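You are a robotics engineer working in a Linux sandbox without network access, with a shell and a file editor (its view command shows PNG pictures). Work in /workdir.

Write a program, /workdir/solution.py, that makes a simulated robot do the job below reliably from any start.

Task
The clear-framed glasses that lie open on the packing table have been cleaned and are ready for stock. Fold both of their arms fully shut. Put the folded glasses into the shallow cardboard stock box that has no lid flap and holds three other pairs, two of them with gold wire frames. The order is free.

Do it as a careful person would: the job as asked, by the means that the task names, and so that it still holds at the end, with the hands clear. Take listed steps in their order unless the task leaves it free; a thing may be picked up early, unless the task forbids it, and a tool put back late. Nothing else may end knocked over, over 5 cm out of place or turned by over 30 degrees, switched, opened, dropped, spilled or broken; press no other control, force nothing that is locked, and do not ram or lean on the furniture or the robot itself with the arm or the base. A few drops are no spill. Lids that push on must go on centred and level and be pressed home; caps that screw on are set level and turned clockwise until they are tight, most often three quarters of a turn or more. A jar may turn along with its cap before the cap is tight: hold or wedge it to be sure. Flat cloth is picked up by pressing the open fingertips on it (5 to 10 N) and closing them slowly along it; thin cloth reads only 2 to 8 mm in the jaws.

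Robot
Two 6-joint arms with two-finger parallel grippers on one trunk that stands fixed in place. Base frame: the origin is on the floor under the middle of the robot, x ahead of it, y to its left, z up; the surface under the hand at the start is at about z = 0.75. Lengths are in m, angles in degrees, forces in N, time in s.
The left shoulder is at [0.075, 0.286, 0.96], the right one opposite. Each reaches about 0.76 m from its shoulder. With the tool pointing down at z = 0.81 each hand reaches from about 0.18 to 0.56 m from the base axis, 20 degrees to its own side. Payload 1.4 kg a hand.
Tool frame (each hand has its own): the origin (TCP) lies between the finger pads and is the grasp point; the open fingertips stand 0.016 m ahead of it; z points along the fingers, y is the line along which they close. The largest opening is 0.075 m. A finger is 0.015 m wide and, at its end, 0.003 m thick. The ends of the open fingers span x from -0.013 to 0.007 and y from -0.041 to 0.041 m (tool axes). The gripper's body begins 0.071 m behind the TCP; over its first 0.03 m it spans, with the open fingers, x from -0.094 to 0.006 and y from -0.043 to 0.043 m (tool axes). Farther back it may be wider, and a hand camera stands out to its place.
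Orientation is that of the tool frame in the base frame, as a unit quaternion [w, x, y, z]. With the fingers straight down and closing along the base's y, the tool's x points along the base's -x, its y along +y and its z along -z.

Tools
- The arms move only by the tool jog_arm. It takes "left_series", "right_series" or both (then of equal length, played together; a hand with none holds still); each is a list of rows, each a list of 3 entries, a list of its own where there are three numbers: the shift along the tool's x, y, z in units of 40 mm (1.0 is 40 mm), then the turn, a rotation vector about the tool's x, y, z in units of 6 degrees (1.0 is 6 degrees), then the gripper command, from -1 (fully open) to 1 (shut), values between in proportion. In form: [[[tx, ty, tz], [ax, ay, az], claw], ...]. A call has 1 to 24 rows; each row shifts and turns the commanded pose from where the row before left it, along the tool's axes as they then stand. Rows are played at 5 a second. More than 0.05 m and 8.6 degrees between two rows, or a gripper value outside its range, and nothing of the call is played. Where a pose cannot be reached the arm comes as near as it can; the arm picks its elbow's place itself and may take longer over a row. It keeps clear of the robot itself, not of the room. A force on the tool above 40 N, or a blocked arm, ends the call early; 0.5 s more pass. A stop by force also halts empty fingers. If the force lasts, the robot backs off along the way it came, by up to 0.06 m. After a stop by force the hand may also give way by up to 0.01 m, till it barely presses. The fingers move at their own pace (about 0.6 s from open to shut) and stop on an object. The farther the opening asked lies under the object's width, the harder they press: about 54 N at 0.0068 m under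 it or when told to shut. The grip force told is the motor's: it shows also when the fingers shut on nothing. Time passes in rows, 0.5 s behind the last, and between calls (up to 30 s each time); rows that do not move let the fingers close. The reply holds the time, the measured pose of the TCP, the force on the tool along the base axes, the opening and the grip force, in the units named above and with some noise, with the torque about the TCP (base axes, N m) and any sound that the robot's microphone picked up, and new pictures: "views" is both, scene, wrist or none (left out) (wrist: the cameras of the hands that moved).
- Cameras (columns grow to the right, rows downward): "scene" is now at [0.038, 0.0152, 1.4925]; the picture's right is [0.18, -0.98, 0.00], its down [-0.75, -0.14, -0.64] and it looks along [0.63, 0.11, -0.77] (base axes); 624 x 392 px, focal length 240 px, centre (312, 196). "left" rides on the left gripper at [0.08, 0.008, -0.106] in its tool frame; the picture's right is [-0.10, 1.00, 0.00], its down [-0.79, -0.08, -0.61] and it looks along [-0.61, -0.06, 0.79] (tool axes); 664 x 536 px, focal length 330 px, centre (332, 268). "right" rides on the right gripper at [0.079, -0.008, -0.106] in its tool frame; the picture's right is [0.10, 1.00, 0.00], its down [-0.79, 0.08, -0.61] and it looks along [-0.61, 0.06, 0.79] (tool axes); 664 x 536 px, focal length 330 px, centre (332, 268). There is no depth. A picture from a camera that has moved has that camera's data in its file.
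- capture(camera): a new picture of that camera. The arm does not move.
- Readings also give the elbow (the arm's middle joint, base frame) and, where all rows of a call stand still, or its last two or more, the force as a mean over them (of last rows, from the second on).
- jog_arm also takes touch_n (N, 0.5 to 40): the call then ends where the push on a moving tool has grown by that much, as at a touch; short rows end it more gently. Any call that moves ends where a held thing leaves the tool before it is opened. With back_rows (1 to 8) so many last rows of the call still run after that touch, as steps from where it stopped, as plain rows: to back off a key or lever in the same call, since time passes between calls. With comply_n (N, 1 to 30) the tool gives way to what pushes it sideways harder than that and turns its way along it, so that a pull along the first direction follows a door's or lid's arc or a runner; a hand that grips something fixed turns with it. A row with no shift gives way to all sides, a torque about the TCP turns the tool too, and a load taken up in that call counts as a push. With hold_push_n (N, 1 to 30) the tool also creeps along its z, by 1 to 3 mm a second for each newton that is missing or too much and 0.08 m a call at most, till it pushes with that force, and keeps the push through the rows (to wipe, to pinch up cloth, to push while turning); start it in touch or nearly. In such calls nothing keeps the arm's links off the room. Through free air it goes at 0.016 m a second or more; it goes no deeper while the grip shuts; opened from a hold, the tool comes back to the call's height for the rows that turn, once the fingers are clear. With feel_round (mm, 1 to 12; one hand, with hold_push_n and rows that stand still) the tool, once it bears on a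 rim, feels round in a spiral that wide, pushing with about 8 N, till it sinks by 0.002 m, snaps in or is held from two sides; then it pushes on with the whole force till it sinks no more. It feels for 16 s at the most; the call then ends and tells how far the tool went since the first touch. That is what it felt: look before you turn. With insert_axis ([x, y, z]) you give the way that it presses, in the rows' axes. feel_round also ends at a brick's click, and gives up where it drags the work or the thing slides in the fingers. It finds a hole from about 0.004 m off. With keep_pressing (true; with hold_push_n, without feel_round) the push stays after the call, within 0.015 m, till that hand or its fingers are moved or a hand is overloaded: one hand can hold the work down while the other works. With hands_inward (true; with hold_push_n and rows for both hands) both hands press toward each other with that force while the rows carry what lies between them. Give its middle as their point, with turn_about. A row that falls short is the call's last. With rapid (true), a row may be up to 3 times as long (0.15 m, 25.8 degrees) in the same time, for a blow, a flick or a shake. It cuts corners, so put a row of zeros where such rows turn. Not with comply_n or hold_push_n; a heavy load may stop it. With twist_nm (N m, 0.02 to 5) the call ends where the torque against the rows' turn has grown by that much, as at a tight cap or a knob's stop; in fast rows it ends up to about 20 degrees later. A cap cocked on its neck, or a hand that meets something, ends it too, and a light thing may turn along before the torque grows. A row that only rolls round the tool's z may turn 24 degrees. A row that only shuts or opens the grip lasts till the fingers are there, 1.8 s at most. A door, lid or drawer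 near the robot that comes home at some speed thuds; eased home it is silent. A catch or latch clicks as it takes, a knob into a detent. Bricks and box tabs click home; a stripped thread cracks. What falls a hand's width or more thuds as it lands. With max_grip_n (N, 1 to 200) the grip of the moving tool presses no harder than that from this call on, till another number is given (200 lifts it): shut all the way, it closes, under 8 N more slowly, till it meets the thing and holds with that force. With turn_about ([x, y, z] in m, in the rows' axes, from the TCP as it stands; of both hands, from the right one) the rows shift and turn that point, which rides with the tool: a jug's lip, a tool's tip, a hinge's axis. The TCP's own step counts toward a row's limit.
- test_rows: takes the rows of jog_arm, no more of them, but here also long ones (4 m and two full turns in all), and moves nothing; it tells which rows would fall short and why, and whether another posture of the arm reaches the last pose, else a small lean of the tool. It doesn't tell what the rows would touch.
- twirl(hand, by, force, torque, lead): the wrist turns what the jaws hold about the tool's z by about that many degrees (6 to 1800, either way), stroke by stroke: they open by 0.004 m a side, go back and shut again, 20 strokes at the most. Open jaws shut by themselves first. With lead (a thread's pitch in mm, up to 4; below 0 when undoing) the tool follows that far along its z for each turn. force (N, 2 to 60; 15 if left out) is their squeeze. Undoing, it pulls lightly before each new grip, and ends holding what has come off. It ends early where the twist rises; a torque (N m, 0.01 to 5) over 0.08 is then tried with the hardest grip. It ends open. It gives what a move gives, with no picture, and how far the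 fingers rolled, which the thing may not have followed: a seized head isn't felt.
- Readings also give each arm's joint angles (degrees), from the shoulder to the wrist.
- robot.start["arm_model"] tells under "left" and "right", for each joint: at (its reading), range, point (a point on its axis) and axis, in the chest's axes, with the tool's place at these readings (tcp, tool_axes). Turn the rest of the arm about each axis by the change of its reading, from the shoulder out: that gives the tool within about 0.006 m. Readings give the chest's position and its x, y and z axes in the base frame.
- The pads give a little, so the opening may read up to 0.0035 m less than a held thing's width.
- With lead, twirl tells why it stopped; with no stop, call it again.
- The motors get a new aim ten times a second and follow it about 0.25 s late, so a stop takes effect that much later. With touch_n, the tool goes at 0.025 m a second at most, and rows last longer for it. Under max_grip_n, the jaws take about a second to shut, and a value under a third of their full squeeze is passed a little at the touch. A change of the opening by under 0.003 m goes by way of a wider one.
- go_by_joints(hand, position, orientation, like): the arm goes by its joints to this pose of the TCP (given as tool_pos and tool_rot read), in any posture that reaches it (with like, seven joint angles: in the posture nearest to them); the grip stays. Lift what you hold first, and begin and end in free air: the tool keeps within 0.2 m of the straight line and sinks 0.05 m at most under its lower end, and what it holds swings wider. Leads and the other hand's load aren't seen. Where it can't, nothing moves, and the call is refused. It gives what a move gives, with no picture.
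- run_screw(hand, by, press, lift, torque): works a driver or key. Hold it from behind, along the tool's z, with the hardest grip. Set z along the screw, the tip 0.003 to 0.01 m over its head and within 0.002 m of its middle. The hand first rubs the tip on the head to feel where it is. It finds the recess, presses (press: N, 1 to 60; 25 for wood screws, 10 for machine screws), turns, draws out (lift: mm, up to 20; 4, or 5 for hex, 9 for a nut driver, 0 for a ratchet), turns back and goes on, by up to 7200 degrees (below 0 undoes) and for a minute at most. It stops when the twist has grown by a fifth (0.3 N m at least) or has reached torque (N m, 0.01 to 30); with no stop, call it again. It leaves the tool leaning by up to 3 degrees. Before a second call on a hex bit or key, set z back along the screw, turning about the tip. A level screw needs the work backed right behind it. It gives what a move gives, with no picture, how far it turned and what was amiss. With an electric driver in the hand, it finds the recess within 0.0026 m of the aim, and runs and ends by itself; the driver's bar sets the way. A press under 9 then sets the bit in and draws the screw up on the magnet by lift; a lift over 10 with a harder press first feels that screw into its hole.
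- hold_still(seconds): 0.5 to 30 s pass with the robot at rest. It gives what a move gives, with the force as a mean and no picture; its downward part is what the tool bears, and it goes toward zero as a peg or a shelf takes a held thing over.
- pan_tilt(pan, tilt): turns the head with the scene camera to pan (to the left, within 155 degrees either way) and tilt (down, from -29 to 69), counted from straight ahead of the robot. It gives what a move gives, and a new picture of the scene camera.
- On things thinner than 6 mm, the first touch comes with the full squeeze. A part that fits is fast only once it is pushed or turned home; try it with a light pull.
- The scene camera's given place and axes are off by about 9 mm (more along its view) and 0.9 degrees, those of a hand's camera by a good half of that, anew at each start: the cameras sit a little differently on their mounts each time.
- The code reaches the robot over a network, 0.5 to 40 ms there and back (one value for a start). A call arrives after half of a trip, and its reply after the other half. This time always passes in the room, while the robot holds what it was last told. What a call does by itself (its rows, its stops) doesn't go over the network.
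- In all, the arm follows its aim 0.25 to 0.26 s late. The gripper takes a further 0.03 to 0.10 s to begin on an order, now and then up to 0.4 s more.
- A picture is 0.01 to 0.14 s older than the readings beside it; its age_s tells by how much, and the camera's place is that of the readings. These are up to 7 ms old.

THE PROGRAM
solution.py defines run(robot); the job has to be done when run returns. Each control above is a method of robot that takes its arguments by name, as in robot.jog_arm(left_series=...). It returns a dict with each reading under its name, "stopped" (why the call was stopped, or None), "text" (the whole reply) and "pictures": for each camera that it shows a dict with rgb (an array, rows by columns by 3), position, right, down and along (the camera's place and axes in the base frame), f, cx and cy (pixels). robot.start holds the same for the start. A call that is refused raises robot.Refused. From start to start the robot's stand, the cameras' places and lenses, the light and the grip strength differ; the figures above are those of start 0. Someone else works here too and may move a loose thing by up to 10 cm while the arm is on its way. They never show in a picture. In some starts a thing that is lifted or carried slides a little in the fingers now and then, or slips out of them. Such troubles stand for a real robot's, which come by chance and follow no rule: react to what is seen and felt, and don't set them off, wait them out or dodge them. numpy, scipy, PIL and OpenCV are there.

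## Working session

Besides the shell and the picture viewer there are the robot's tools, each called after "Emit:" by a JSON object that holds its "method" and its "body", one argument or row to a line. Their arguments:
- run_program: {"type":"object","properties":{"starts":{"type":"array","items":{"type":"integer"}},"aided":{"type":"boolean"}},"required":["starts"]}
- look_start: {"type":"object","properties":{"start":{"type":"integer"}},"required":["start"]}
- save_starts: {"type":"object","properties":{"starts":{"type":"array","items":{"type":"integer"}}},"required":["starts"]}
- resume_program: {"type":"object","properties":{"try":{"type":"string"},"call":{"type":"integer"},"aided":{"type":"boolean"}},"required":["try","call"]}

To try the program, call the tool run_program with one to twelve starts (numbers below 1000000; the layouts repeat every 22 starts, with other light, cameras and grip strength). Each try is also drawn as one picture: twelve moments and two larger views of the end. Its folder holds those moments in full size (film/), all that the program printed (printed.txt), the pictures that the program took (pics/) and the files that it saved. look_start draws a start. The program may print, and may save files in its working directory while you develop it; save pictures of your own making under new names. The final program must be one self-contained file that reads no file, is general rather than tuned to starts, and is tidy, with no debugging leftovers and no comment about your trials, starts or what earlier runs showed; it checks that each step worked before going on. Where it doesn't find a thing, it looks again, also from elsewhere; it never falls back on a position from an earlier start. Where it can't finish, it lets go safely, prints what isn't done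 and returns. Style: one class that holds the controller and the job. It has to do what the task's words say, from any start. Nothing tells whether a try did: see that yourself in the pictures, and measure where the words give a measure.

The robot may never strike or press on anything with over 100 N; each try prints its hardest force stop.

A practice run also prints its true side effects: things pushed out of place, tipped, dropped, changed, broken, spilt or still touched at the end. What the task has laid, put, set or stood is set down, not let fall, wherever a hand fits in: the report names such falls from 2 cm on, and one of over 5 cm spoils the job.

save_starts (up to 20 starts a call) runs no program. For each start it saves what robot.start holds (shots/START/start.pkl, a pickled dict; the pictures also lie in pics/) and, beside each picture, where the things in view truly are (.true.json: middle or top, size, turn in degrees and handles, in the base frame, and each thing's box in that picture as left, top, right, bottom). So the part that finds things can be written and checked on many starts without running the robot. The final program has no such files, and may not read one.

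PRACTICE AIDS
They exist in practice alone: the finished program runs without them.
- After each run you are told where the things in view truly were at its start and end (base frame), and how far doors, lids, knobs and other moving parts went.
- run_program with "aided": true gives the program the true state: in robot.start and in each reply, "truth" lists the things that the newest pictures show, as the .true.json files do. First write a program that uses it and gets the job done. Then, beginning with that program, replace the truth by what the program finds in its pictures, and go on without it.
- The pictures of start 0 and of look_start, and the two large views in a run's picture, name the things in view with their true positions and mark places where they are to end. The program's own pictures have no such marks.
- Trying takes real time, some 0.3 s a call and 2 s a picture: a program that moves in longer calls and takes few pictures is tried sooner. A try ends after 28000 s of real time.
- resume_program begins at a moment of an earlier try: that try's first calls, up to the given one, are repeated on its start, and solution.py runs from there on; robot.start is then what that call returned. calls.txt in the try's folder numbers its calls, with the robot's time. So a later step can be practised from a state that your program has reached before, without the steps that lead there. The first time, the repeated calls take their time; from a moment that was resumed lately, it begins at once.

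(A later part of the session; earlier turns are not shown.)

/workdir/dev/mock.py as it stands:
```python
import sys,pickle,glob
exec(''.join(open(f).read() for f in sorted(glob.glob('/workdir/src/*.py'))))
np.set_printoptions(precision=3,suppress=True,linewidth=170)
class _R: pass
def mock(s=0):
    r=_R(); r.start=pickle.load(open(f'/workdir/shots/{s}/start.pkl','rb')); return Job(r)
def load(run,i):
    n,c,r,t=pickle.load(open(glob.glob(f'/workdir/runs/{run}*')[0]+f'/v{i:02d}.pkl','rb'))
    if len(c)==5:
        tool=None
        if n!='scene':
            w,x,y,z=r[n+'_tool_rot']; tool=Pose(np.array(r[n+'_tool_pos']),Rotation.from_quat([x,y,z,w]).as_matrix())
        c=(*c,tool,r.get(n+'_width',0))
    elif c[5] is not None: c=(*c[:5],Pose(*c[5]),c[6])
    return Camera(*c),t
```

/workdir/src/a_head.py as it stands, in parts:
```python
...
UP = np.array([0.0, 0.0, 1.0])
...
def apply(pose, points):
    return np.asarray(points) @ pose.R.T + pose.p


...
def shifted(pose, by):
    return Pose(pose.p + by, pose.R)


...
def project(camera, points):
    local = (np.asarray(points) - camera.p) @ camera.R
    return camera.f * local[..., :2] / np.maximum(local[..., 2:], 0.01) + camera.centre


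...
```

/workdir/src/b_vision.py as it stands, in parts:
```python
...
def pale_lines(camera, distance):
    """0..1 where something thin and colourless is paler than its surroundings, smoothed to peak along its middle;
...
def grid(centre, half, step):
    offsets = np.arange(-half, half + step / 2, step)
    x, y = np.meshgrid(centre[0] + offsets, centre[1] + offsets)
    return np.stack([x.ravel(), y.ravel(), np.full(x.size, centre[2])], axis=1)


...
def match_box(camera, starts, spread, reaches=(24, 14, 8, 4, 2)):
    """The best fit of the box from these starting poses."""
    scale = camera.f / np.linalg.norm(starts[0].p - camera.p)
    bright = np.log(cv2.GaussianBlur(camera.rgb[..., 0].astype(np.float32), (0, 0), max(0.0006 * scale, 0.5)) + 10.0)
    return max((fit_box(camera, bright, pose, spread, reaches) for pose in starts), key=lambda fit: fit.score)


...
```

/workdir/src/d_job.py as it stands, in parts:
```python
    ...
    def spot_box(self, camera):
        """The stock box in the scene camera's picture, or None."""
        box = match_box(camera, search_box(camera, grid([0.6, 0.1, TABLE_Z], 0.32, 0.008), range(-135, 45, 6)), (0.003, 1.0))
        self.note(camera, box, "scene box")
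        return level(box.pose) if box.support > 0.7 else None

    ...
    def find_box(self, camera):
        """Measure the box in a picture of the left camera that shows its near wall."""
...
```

```bash
cd /workdir && cut -c1-230 runs/033_start0/log.txt
```

```text
yaw 38 y -0.16 z 0.86 first short x 0.28 body=True
yaw 38 y -0.16 z 0.8 first short x 0.29 body=True
yaw 38 y -0.12 z 0.86 first short x 0.28 body=True
yaw 38 y -0.12 z 0.8 first short x 0.29 body=True
yaw 38 y -0.08 z 0.86 first short x 0.28 body=True
yaw 38 y -0.08 z 0.8 first short x 0.29 body=True
yaw 38 y -0.04 z 0.86 first short x 0.28 body=True
yaw 38 y -0.04 z 0.8 first short x 0.29 body=True
yaw 38 y 0.0 z 0.86 first short x 0.28 body=True
yaw 38 y 0.0 z 0.8 first short x 0.29 body=True
yaw 48 y -0.16 z 0.86 first short x 0.28 body=True
yaw 48 y -0.16 z 0.8 first short x 0.29 body=True
yaw 48 y -0.12 z 0.86 first short x 0.28 body=True
yaw 48 y -0.12 z 0.8 first short x 0.29 body=True
yaw 48 y -0.08 z 0.86 first short x 0.29 body=True
yaw 48 y -0.08 z 0.8 first short x 0.29 body=True
yaw 48 y -0.04 z 0.86 first short x 0.29 body=True
yaw 48 y -0.04 z 0.8 first short x 0.29 body=True
yaw 48 y 0.0 z 0.86 first short x 0.29 body=True
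yaw 48 y 0.0 z 0.8 first short x 0.29 body=True
yaw 58 y -0.16 z 0.86 first short x 0.28 body=True
yaw 58 y -0.16 z 0.8 first short x 0.28 body=True
yaw 58 y -0.12 z 0.86 first short x 0.28 body=True
yaw 58 y -0.12 z 0.8 first short x 0.28 body=True
yaw 58 y -0.08 z 0.86 first short x 0.28 body=True
yaw 58 y -0.08 z 0.8 first short x 0.28 body=True
yaw 58 y -0.04 z 0.86 first short x 0.28 body=True
yaw 58 y -0.04 z 0.8 first short x 0.28 body=True
yaw 58 y 0.0 z 0.86 first short x 0.28 body=True
yaw 58 y 0.0 z 0.8 first short x 0.28 body=True
left hand would fall short: row 10, 11, 12, 13, 14, 15 (row 10: the arm would meet the robot's body; short by 0.011 m and 0.0 degrees; no clear posture reaches the last pose from here)
   [0.32, -0.08, 0.86][ 67.   23.3 125.2 -13.3 108.2 -72.8] left p[ 0.3198 -0.0772  0.8606] err[-0.2  2.8  0.6] [ 0.5  0.2 -0.2] lead[0. 0. 0.] F[-0.8, 5.6, 2.0] w0.075 g0.1 
   [0.3, -0.1, 0.845][ 70.9  27.7 122.5 -14.1 111.  -69.8] left p[ 0.3009 -0.0973  0.8458] err[0.9 2.7 0.8] [ 0.3  0.1 -0.2] lead[0. 0. 0.] F[-0.8, 4.5, 1.9] w0.075 g0.0 
   [0.28, -0.1, 0.845][ 71.8  27.6 122.6 -14.1 111.5 -69.2] left p[ 0.2959 -0.0993  0.8466] err[15.9  0.7  1.6] [ 0.1  0.  -0.2] lead[0. 0. 0.] F[0.7, -0.3, 1.1] w0.075 g0.0 
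   [0.26, -0.1, 0.845][ 71.8  27.6 122.6 -14.1 111.5 -69.2] left p[ 0.2958 -0.0994  0.8464] err[35.8  0.6  1.4] [ 0.1  0.  -0.2] lead[0. 0. 0.] F[-0.3, 0.8, 1.0] w0.075 g0.0 
16.3t: 16.3
left_tool_pos: [0.2961, -0.0992, 0.8465]
left_tool_rot: [0.371, 0.836, 0.37, 0.165]
left_force: [0.1, 0.0, -0.1]
left_wrist_torque: [-0.01, 0.0, -0.05]
left_width: 0.075
left_grasp_force: 0.1

   gbj left p[ 0.2961 -0.0992  0.8465] err[0.3 0.2 0.1] [0. 0. 0.] lead[0. 0. 0.] F[0.1, 0.0, -0.1] w0.075 g0.1 
   back17.8 left p[ 0.3595 -0.0518  0.8785] err[-0.5 -1.8 -1.5] [-0.  -0.2  0.1] lead[0. 0. 0.] F[1.5, -4.6, -0.6] w0.075 g0.0 
18.6t: 18.6
left_tool_pos: [0.3591, -0.0522, 0.8782]
left_tool_rot: [0.372, 0.834, 0.372, 0.167]
left_force: [-0.3, 0.4, 0.2]
left_wrist_torque: [0.02, -0.01, -0.04]
left_width: 0.075
left_grasp_force: 0.
   gbj left p[ 0.3591 -0.0522  0.8782] err[-0.4 -0.4 -0.3] [0. 0. 0.] lead[0. 0. 0.] F[-0.3, 0.4, 0.2] w0.075 g0.1 
   back19.3 left p[ 0.3596 -0.0517  0.8784] err[-0.4 -1.7 -1.6] [ 0.1 -0.1  0.2] lead[0. 0. 0.] F[1.5, -1.8, -0.2] w0.075 g0.0 
   park left p[0.3605 0.4021 1.1146] err[ 0.5  2.  -5.4] [ 0.2  0.4 -0.1] lead[0. 0. 0.] F[-0.5, -0.9, -4.0] w0.075 g0.0 
   gbj24.6 left p[0.3604 0.4008 1.1163] err[ 0.4  0.7 -3.7] [ 0.1  0.4 -0.1] lead[0. 0. 0.] F[-0.5, 0.7, -3.1] w0.075 g0.1 
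```

```bash
cd /workdir && grep -H 'left box' runs/029_*/log.txt runs/030_*/log.txt | sed -E 's/runs\///; s/\/log.txt:/ /; s/ +/ /g' | cut -c1-130
```

```text
029_start4 [49] left box p[0.6928 0.0877 0.7312] yaw -46.0 z[ 0.04 -0.01 1. ] sup 0.85 | [[0.694, 0.086, 0.753]]
029_start4 [50] left box p[0.6933 0.0925 0.734 ] yaw -45.3 z[ 0.05 -0.02 1. ] sup 0.76 | [[0.694, 0.086, 0.753]]
029_start4 [60] left box p[0.6925 0.0886 0.7309] yaw -45.5 z[ 0.05 -0.02 1. ] sup 0.91 | [[0.694, 0.086, 0.753]]
029_start4 [61] left box p[0.6909 0.0903 0.7376] yaw -45.7 z[ 0.05 -0.04 1. ] sup 0.65 | [[0.694, 0.086, 0.753]]
029_start4 [63] left box p[0.6925 0.0803 0.7272] yaw -44.5 z[ 0.01 -0.02 1. ] sup 0.89 | [[0.694, 0.086, 0.753]]
029_start6 [51] left box p[0.6219 0.1524 0.752 ] yaw -46.4 z[-0. 0.02 1. ] sup 0.90 | [[0.623, 0.156, 0.753]]
029_start6 [52] left box p[0.6226 0.1524 0.7511] yaw -46.7 z[0. 0.02 1. ] sup 0.86 | [[0.623, 0.156, 0.753]]
029_start6 [54] left box p[0.6225 0.1452 0.7465] yaw -45.1 z[-0.03 0.03 1. ] sup 0.86 | [[0.623, 0.156, 0.753]]
029_start7 [49] left box p[0.6538 0.1201 0.742 ] yaw -44.1 z[0.02 0.04 1. ] sup 0.90 | [[0.658, 0.121, 0.753]]
029_start7 [50] left box p[0.6543 0.12 0.7412] yaw -44.3 z[0.05 0.04 1. ] sup 0.76 | [[0.658, 0.121, 0.753]]
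029_start7 [52] left box p[0.6481 0.1201 0.7437] yaw -45.2 z[0.06 0.03 1. ] sup 0.94 | [[0.658, 0.121, 0.753]]
029_start9 [46] left box p[0.693 0.1569 0.7453] yaw -45.0 z[0.01 0.01 1. ] sup 0.96 | [[0.694, 0.156, 0.753]]
029_start9 [47] left box p[0.6913 0.1546 0.7466] yaw -45.0 z[ 0.01 -0. 1. ] sup 0.84 | [[0.694, 0.156, 0.753]]
029_start9 [49] left box p[0.6901 0.1589 0.7462] yaw -44.9 z[0.02 0. 1. ] sup 0.93 | [[0.694, 0.156, 0.753]]
030_start10 [45] left box p[0.6254 0.153 0.7538] yaw -47.2 z[-0.03 -0.01 1. ] sup 0.89 | [[0.623, 0.156, 0.753]]
030_start10 [46] left box p[0.6271 0.1531 0.7539] yaw -47.0 z[-0.03 -0.01 1. ] sup 0.82 | [[0.623, 0.156, 0.753]]
030_start10 [47] left box p[0.627 0.1554 0.7525] yaw -47.3 z[-0.03 -0.01 1. ] sup 0.82 | [[0.623, 0.156, 0.753]]
030_start11 [52] left box p[0.6548 0.1216 0.7358] yaw -48.6 z[ 0.02 -0.03 1. ] sup 0.93 | [[0.658, 0.121, 0.753]]
030_start11 [53] left box p[0.6573 0.1239 0.7397] yaw -48.2 z[ 0.01 -0.05 1. ] sup 0.60 | [[0.658, 0.121, 0.753]]
030_start11 [79] left box p[0.6554 0.1197 0.736 ] yaw -47.9 z[ 0. -0.04 1. ] sup 0.91 | [[0.658, 0.121, 0.753]]
030_start11 [80] left box p[0.6576 0.1223 0.7392] yaw -47.5 z[ 0.01 -0.06 1. ] sup 0.68 | [[0.658, 0.121, 0.753]]
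030_start11 [81] left box p[0.6521 0.1275 0.7384] yaw -48.7 z[ 0.03 -0.05 1. ] sup 0.92 | [[0.658, 0.121, 0.753]]
030_start12 [46] left box p[0.6982 0.0802 0.7564] yaw -47.8 z[-0.07 -0.03 1. ] sup 0.90 | [[0.694, 0.086, 0.753]]
030_start12 [47] left box p[0.6974 0.08 0.7559] yaw -48.1 z[-0.07 -0.04 1. ] sup 0.73 | [[0.694, 0.086, 0.753]]
030_start12 [48] left box p[0.695 0.0816 0.7556] yaw -48.8 z[-0.05 -0.02 1. ] sup 0.92 | [[0.694, 0.086, 0.753]]
030_start13 [46] left box p[0.6914 0.1543 0.746 ] yaw -48.0 z[-0.02 -0.03 1. ] sup 0.93 | [[0.694, 0.156, 0.753]]
030_start13 [47] left box p[0.6936 0.1558 0.7481] yaw -48.1 z[-0.02 -0.04 1. ] sup 0.78 | [[0.694, 0.156, 0.753]]
030_start13 [48] left box p[0.689 0.1544 0.7452] yaw -49.0 z[-0.01 -0.03 1. ] sup 0.96 | [[0.694, 0.156, 0.753]]
030_start14 [45] left box p[0.627 0.1553 0.749 ] yaw -46.2 z[-0.05 -0.05 1. ] sup 0.91 | [[0.623, 0.156, 0.753]]
030_start14 [49] left box p[0.627 0.1579 0.7469] yaw -46.7 z[-0.04 -0.05 1. ] sup 0.97 | [[0.623, 0.156, 0.753]]
030_start15 [45] left box p[0.6641 0.1185 0.755 ] yaw -46.9 z[-0.01 0.05 1. ] sup 0.87 | [[0.658, 0.121, 0.753]]
030_start15 [46] left box p[0.6588 0.1174 0.7563] yaw -45.7 z[-0. 0.05 1. ] sup 0.78 | [[0.658, 0.121, 0.753]]
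030_start15 [47] left box p[0.6616 0.1188 0.7571] yaw -45.0 z[-0.01 0.03 1. ] sup 0.91 | [[0.658, 0.121, 0.753]]
```

```bash
cd /workdir && python3 -c "
import cv2,numpy as np
ims=[cv2.imread(f) for f in ['runs/030_start11/o52.png','runs/030_start11/o53.png','runs/029_start4/o60.png','runs/029_start4/o61.png']]
cv2.imwrite('tmp/a.png',np.vstack([np.hstack(ims[:2]),np.hstack(ims[2:])]))"
```

```text
(no output)
```

View /workdir/tmp/a.png

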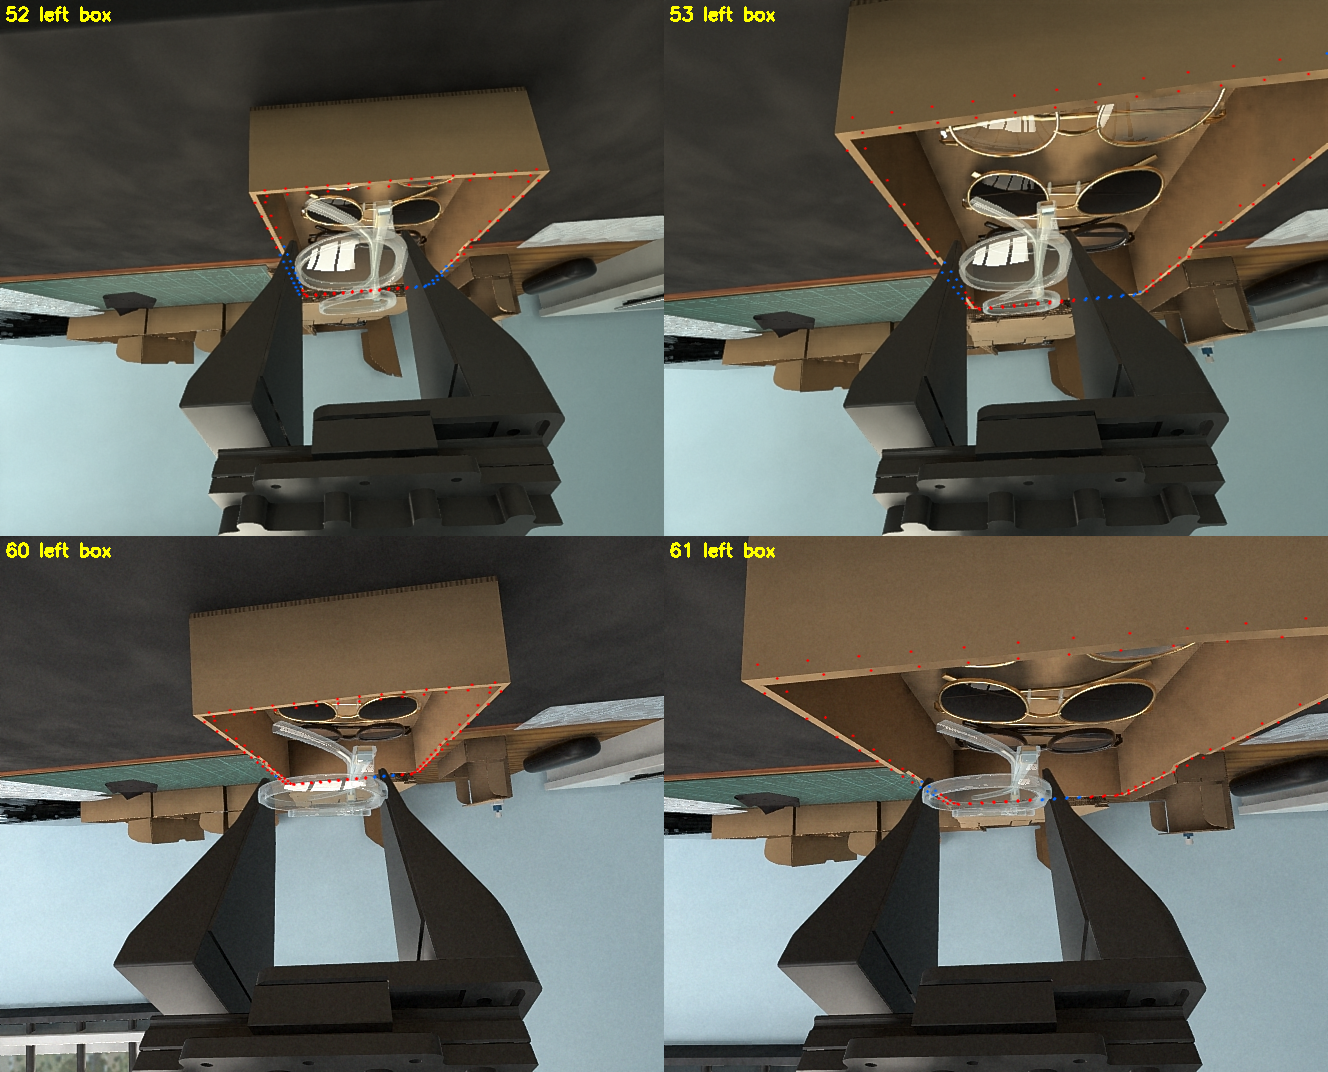

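```bash
cd /workdir && cat > tmp/tb.py <<'E'
exec(open('/workdir/dev/mock.py').read())
import re,time
from multiprocessing import Pool
def one(d):
    out=[]
    run=d.split('/')[-1]
    ids=[int(m) for m in re.findall(r'\[(\d+)\] left box',open(d+'/log.txt').read())]
    sc=[int(m) for m in re.findall(r'\[(\d+)\] scene box',open(d+'/log.txt').read())]
    j=mock(0)
    for a in ids:
        cam,_=load(run,a)
        if a+1 not in ids or cam.opening>.06 or load(run,a+1)[0].opening>.06: continue
        j.box=j.spot_box(load(run,max(s for s in sc if s<a))[0]); j.find_box(cam)
        c2,_=load(run,a+1)
        b0=match_box(c2,[j.box],(0.004,1.2),(8,5,3,2))
        t=time.time()
        starts=[shifted(j.box,s) for h in (-.006,0,.006) for s in grid(h*UP,.006,.006)]
        b1=match_box(c2,starts,(0.004,1.2),(8,5,3,2)); t=time.time()-t
        ref=apply(j.box,[-.03,-.03,.04])
        out.append(f"{run} {a} old {b0.support:.2f} {1e3*(apply(b0.pose,[-.03,-.03,.04])-ref)} new {b1.support:.2f} {(1e3*(apply(b1.pose,[-.03,-.03,.04])-ref)).round(1)} {t:.1f}s")
    return out
with Pool(4) as p:
    for o in p.map(one,sorted(glob.glob('/workdir/runs/029_*')+glob.glob('/workdir/runs/030_*'))): print('\n'.join(o))
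E
nproc; python3 tmp/tb.py
```

```text
2
029_start4 49 old 0.76 [0.755 3.996 3.   ] new 0.79 [ 0.8 -1.2  2.3] 0.3s
029_start4 60 old 0.65 [-1.64   1.136  6.676] new 0.79 [ 1.7 -2.6  6.5] 0.3s
029_start6 51 old 0.86 [ 0.918  0.346 -0.647] new 0.86 [ 0.9  0.3 -0.7] 0.3s
029_start7 49 old 0.76 [1.57  0.121 0.168] new 0.75 [ 2.1 -4.5 -4.6] 0.3s
029_start9 46 old 0.84 [-1.796 -2.704  1.119] new 0.86 [-0.4 -1.7  2. ] 0.3s
030_start10 45 old 0.82 [ 1.763 -0.009  0.249] new 0.82 [ 1.8 -0.   0.2] 0.3s
030_start11 52 old 0.60 [2.355 1.336 3.778] new 0.89 [3.1 0.6 7.5] 0.3s
030_start11 79 old 0.68 [2.303 1.574 3.327] new 0.84 [3.  2.8 6.3] 0.1s
030_start12 46 old 0.73 [-0.765 -0.387 -0.366] new 0.76 [0.9 0.6 0.9] 0.3s
030_start13 46 old 0.78 [2.375 1.354 2.272] new 0.85 [5.7 1.5 2.8] 0.2s

030_start15 45 old 0.78 [-5.188 -1.965  1.464] new 0.83 [-7.3 -1.8  0.1] 0.1s
```

```bash
cd /workdir && grep -H 'scene \[' runs/029_*/log.txt runs/030_*/log.txt | sed -E 's/runs\///; s/\/log.txt:/ /; s/ +/ /g; s/(0\.[0-9]{3})[0-9]/\1/g; s/z\[[^]]*\] x[-0-9.]* //' | cut -c1-170; grep -H ' inspect ' runs/029_*/log.txt runs/030_*/log.txt | sed -E 's/runs\///; s/\/log.txt:/ /; s/ +/ /g; s/(0\.[0-9]{3})[0-9]/\1/g; s/z\[[^]]*\] x[-0-9.]* //' | cut -c1-170
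```

```text
029_start4 [3] t10.3 scene [106, 58, 22, 25] p[ 0.577 -0.155 0.758] yaw 51.7 folds[ 4.8 -0.8] sup[1. 1. 1.] 106 | G[0.568, -0.16, 0.773] y-130.0 t84 l=4.0 r=0.5
029_start4 [38] t165.5 scene [38, 52, 62, 51] p[ 0.448 -0.1 0.756] yaw 117.0 folds[83.8 86.9] sup[0.77 0.88 0.67] 62 | G[0.429, -0.112, 0.763] y-62.0 t5 l=85.0 r=87.6
029_start4 [41] t194.0 scene [46, 52, 86, 62] p[ 0.529 -0.089 0.757] yaw 118.7 folds[81.7 88. ] sup[0.92 0.92 0.75] 86 | G[0.508, -0.101, 0.763] y-60.0 t5 l=85.0 r=87.6
029_start4 [52] t270.8 scene [34, 53, 84, 70] p[ 0.516 -0.080 0.758] yaw 109.0 folds[82.9 88. ] sup[0.92 0.79 0.79] 84 | G[0.494, -0.091, 0.763] y-70.0 t5 l=85.0 r=87.6
029_start6 [3] t11.3 scene [104, 57, 6, 16] p[ 0.492 -0.084 0.756] yaw 49.3 folds[3.4 2.2] sup[1. 1. 1.] 104 | G[0.498, -0.089, 0.773] y-129.0 t84 l=4.0 r=0.5
029_start6 [37] t169.4 scene [2, 64, 86, 58] p[ 0.410 -0.119 0.757] yaw 125.7 folds[83.4 86.9] sup[0.88 1. 0.96] 86 | G[0.404, -0.13, 0.763] y-55.0 t5 l=85.0 r=87.6
029_start6 [43] t214.2 scene [2, 16, 78, 56] p[ 0.404 -0.131 0.756] yaw 118.4 folds[82.6 86.8] sup[0.88 0.79 0.79] 78 | G[0.397, -0.14, 0.763] y-62.0 t5 l=85.0 r=87.6
029_start7 [3] t10.9 scene [104, 56, 14, 18] p[ 0.546 -0.117 0.755] yaw 50.5 folds[4.6 0.4] sup[0.98 1. 1. ] 104 | G[0.533, -0.124, 0.773] y-129.0 t84 l=4.0 r=0.5
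029_start7 [38] t163.0 scene [12, 27, 96, 54] p[ 0.444 -0.097 0.757] yaw 134.3 folds[82.7 86.3] sup[0.97 1. 1. ] 96 | G[0.422, -0.113, 0.763] y-46.0 t5 l=85.0 r=87.6
029_start7 [41] t191.5 scene [14, 26, 101, 72] p[ 0.488 -0.063 0.756] yaw 136.2 folds[85.6 86.3] sup[1. 1. 1.] 101 | G[0.466, -0.08, 0.763] y-44.0 t5 l=85.0 r=87.6
029_start9 [3] t10.6 scene [106, 62, 19, 10] p[ 0.575 -0.088 0.759 ] yaw 49.9 folds[3. 1.5] sup[1. 1. 1.] 106 | G[0.568, -0.089, 0.773] y-129.0 t84 l=4.0 r=0.5
029_start9 [38] t168.9 scene [-8, 70, 96, 74] p[ 0.477 -0.066 0.755] yaw 139.2 folds[85.5 86. ] sup[1. 1. 1.] 96 | G[0.46, -0.075, 0.763] y-41.0 t5 l=85.0 r=87.6
030_start10 [3] t10.5 scene [103, 66, 16, 24] p[ 0.507 -0.088 0.756] yaw 50.3 folds[4.3 0.5] sup[1. 1. 1.] 103 | G[0.498, -0.089, 0.773] y-129.0 t84 l=4.0 r=0.5
030_start10 [37] t169.6 scene [42, 50, 74, 60] p[ 0.458 -0.090 0.756] yaw 123.9 folds[83. 86.9] sup[1. 1. 1.] 74 | G[0.437, -0.098, 0.763] y-57.0 t5 l=85.0 r=87.6
030_start11 [3] t10.3 scene [104, 54, 10, 46] p[ 0.542 -0.128 0.756] yaw 49.9 folds[4.3 1. ] sup[1. 1. 1.] 104 | G[0.533, -0.124, 0.773] y-129.0 t84 l=4.0 r=0.5
030_start11 [38] t162.6 scene [17, 33, 101, 84] p[ 0.420 -0.135 0.758 ] yaw 129.5 folds[84. 86.7] sup[1. 1. 1.] 101 | G[0.401, -0.138, 0.763] y-51.0 t5 l=85.0 r=87.6
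030_start11 [44] t212.6 scene [9, 28, 101, 76] p[ 0.420 -0.134 0.757] yaw 127.6 folds[83.5 87. ] sup[1. 1. 1.] 101 | G[0.399, -0.137, 0.763] y-53.0 t5 l=85.0 r=87.6
030_start11 [54] t287.6 scene [7, 34, 89, 72] p[ 0.419 -0.139 0.756] yaw 124.6 folds[88. 87.7] sup[1. 1. 1.] 89 | G[0.398, -0.141, 0.763] y-57.0 t5 l=85.0 r=87.6
030_start11 [61] t334.2 scene [6, 33, 95, 71] p[ 0.403 -0.111 0.756] yaw 119.6 folds[88. 86.9] sup[1. 1. 1.] 95 | G[0.382, -0.111, 0.763] y-61.0 t5 l=85.0 r=87.7
030_start11 [64] t360.3 scene [6, 28, 100, 71] p[ 0.379 -0.023 0.756] yaw 114.5 folds[78.5 85.6] sup[1. 0.95 1. ] 100 | G[0.357, -0.022, 0.763] y-66.0 t5 l=85.0 r=87.7
030_start11 [71] t404.9 scene [6, 30, 92, 70] p[ 0.371 -0.000 0.758 ] yaw 104.2 folds[80.7 87.3] sup[0.98 1. 1. ] 92 | G[0.35, 0.004, 0.763] y-76.0 t5 l=85.0 r=87.6
030_start12 [3] t10.2 scene [106, 46, 18, 40] p[ 0.580 -0.169 0.759] yaw 50.0 folds[3.1 1.2] sup[1. 1. 1.] 106 | G[0.568, -0.16, 0.773] y-130.0 t84 l=4.0 r=0.5
030_start12 [38] t165.4 scene [51, 60, 96, 64] p[ 0.436 -0.124 0.755] yaw 126.2 folds[82.9 87.1] sup[0.98 1. 1. ] 96 | G[0.414, -0.122, 0.763] y-54.0 t5 l=85.0 r=87.6
030_start13 [3] t10.6 scene [105, 56, 22, 16] p[ 0.564 -0.080 0.758] yaw 50.1 folds[3.8 0.8] sup[1. 1. 1.] 105 | G[0.568, -0.089, 0.773] y-129.0 t84 l=4.0 r=0.5
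030_start13 [38] t173.8 scene [44, 51, 84, 62] p[ 0.455 -0.079 0.757] yaw 126.5 folds[83.7 87.8] sup[0.98 1. 0.95] 84 | G[0.446, -0.094, 0.763] y-54.0 t5 l=85.0 r=87.6
030_start14 [3] t10.6 scene [103, 65, 4, 20] p[ 0.493 -0.092 0.757] yaw 49.6 folds[3.7 1.5] sup[1. 1. 1.] 103 | G[0.498, -0.089, 0.773] y-129.0 t84 l=4.0 r=0.5
030_start14 [37] t173.1 scene [17, 22, 95, 16] p[ 0.435 -0.107 0.757] yaw 135.7 folds[84.5 86.2] sup[1. 1. 1.] 95 | G[0.429, -0.112, 0.763] y-45.0 t5 l=85.0 r=87.7
030_start14 [46] t261.1 scene [12, 43, 10, 23] p[0.763 0.167 0.753] yaw 134.8 folds[61.8 47.9] sup[0.98 0.29 0.42] 43 | G[0.575, 0.131, 0.778] y-36.0 t41 l=85.0 r=87.6
030_start14 [47] t270.1 scene [12, 25, 4, 6] p[0.664 0.261 0.754] yaw 127.3 folds[48. 11.3] sup[0.48 0.17 0.92] 25 | G[0.575, 0.131, 0.778] y-36.0 t41 l=85.0 r=87.6
030_start14 [48] t278.2 scene [12, 34, 0, 16] p[0.674 0.255 0.754] yaw 134.9 folds[-2.4 5.9] sup[0.65 0.29 0.88] 34 | G[0.575, 0.131, 0.778] y-36.0 t41 l=85.0 r=87.6
030_start15 [3] t11.1 scene [104, 56, 22, 18] p[ 0.534 -0.122 0.76 ] yaw 49.7 folds[3.4 1.4] sup[0.98 1. 1. ] 104 | G[0.533, -0.124, 0.773] y-130.0 t84 l=4.0 r=0.5
030_start15 [37] t162.4 scene [0, 70, 101, 84] p[ 0.446 -0.093 0.758] yaw 128.6 folds[81.7 86.8] sup[1. 1. 1.] 101 | G[0.433, -0.102, 0.763] y-52.0 t5 l=85.0 r=87.7
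029_start4 [63] t327.8 inspect p[0.660 0.080 0.762] yaw 134.3 folds[83.5 84.9] sup[0.95 0.96 1. ] 72 | G[0.648, 0.075, 0.782] y-47.0 t20 l=85.0 r=87.7
029_start6 [54] t278.0 inspect p[0.589 0.124 0.781] yaw 141.7 folds[84.2 86.1] sup[0.89 0.96 1. ] 79 | G[0.572, 0.128, 0.778] y-41.0 t44 l=85.0 r=87.7
029_start7 [52] t256.7 inspect p[0.618 0.108 0.776] yaw 133.2 folds[84.5 86.4] sup[0.98 1. 1. ] 70 | G[0.615, 0.1, 0.781] y-47.0 t18 l=85.0 r=87.6
029_start9 [49] t232.5 inspect p[0.658 0.134 0.776] yaw 137.3 folds[84.8 86.2] sup[1. 1. 1.] 73 | G[0.651, 0.123, 0.78] y-43.0 t18 l=85.0 r=87.6
030_start10 [47] t232.1 inspect p[0.596 0.14 0.782] yaw 127.4 folds[84.8 87.1] sup[1. 1. 1.] 81 | G[0.583, 0.132, 0.782] y-51.0 t18 l=85.0 r=87.6
030_start11 [81] t456.4 inspect p[0.624 0.110 0.771] yaw 123.4 folds[88. 90.3] sup[0.86 1. 0.88] 68 | G[0.618, 0.097, 0.782] y-51.0 t18 l=85.0 r=87.6
030_start12 [48] t221.2 inspect p[0.667 0.071 0.786] yaw 127.4 folds[88. 83.7] sup[1. 0.96 1. ] 68 | G[0.658, 0.066, 0.783] y-49.0 t14 l=85.0 r=87.7
030_start13 [48] t237.6 inspect p[0.657 0.147 0.778] yaw 129.0 folds[85.7 81.3] sup[0.77 1. 1. ] 66 | G[0.652, 0.139, 0.782] y-47.0 t18 l=85.0 r=87.6
030_start14 [49] t288.7 inspect p[0.588 0.141 0.778] yaw 144.6 folds[84.3 86.9] sup[1. 1. 1.] 82 | G[0.575, 0.131, 0.778] y-36.0 t41 l=85.0 r=87.6
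030_start15 [47] t219.3 inspect p[0.634 0.107 0.786] yaw 136.1 folds[83.8 85.4] sup[1. 1. 1.] 78 | G[0.618, 0.105, 0.782] y-45.0 t22 l=85.0 r=87.7
```

```bash
cd /workdir && cat > tmp/v.py <<'E'
exec(open('/workdir/dev/mock.py').read())
ims=[]
for run,i,p in (('029_start4',38,[.448,-.1,.756]),('030_start10',37,[.458,-.09,.756]),('029_start6',43,[.404,-.131,.756]),('030_start11',38,[.42,-.135,.756])):
    cam,_=load(run,i); u=project(cam,p).astype(int)
    o=cv2.imread(f'runs/{run}/o{i:02d}.png')
    l,_=pale_lines(cam,np.linalg.norm(cam.p-p))
    c=lambda im: cv2.resize(im[u[1]-28:u[1]+28,u[0]-32:u[0]+32],None,fx=5,fy=5,interpolation=cv2.INTER_CUBIC)
    ims.append(np.vstack([c(cam.rgb[:,:,::-1]),c(cv2.cvtColor((l*255).astype(np.uint8),cv2.COLOR_GRAY2BGR))]))
cv2.imwrite('tmp/a.png',np.hstack(ims))
E
python3 tmp/v.py
```

```text
(no output)
```

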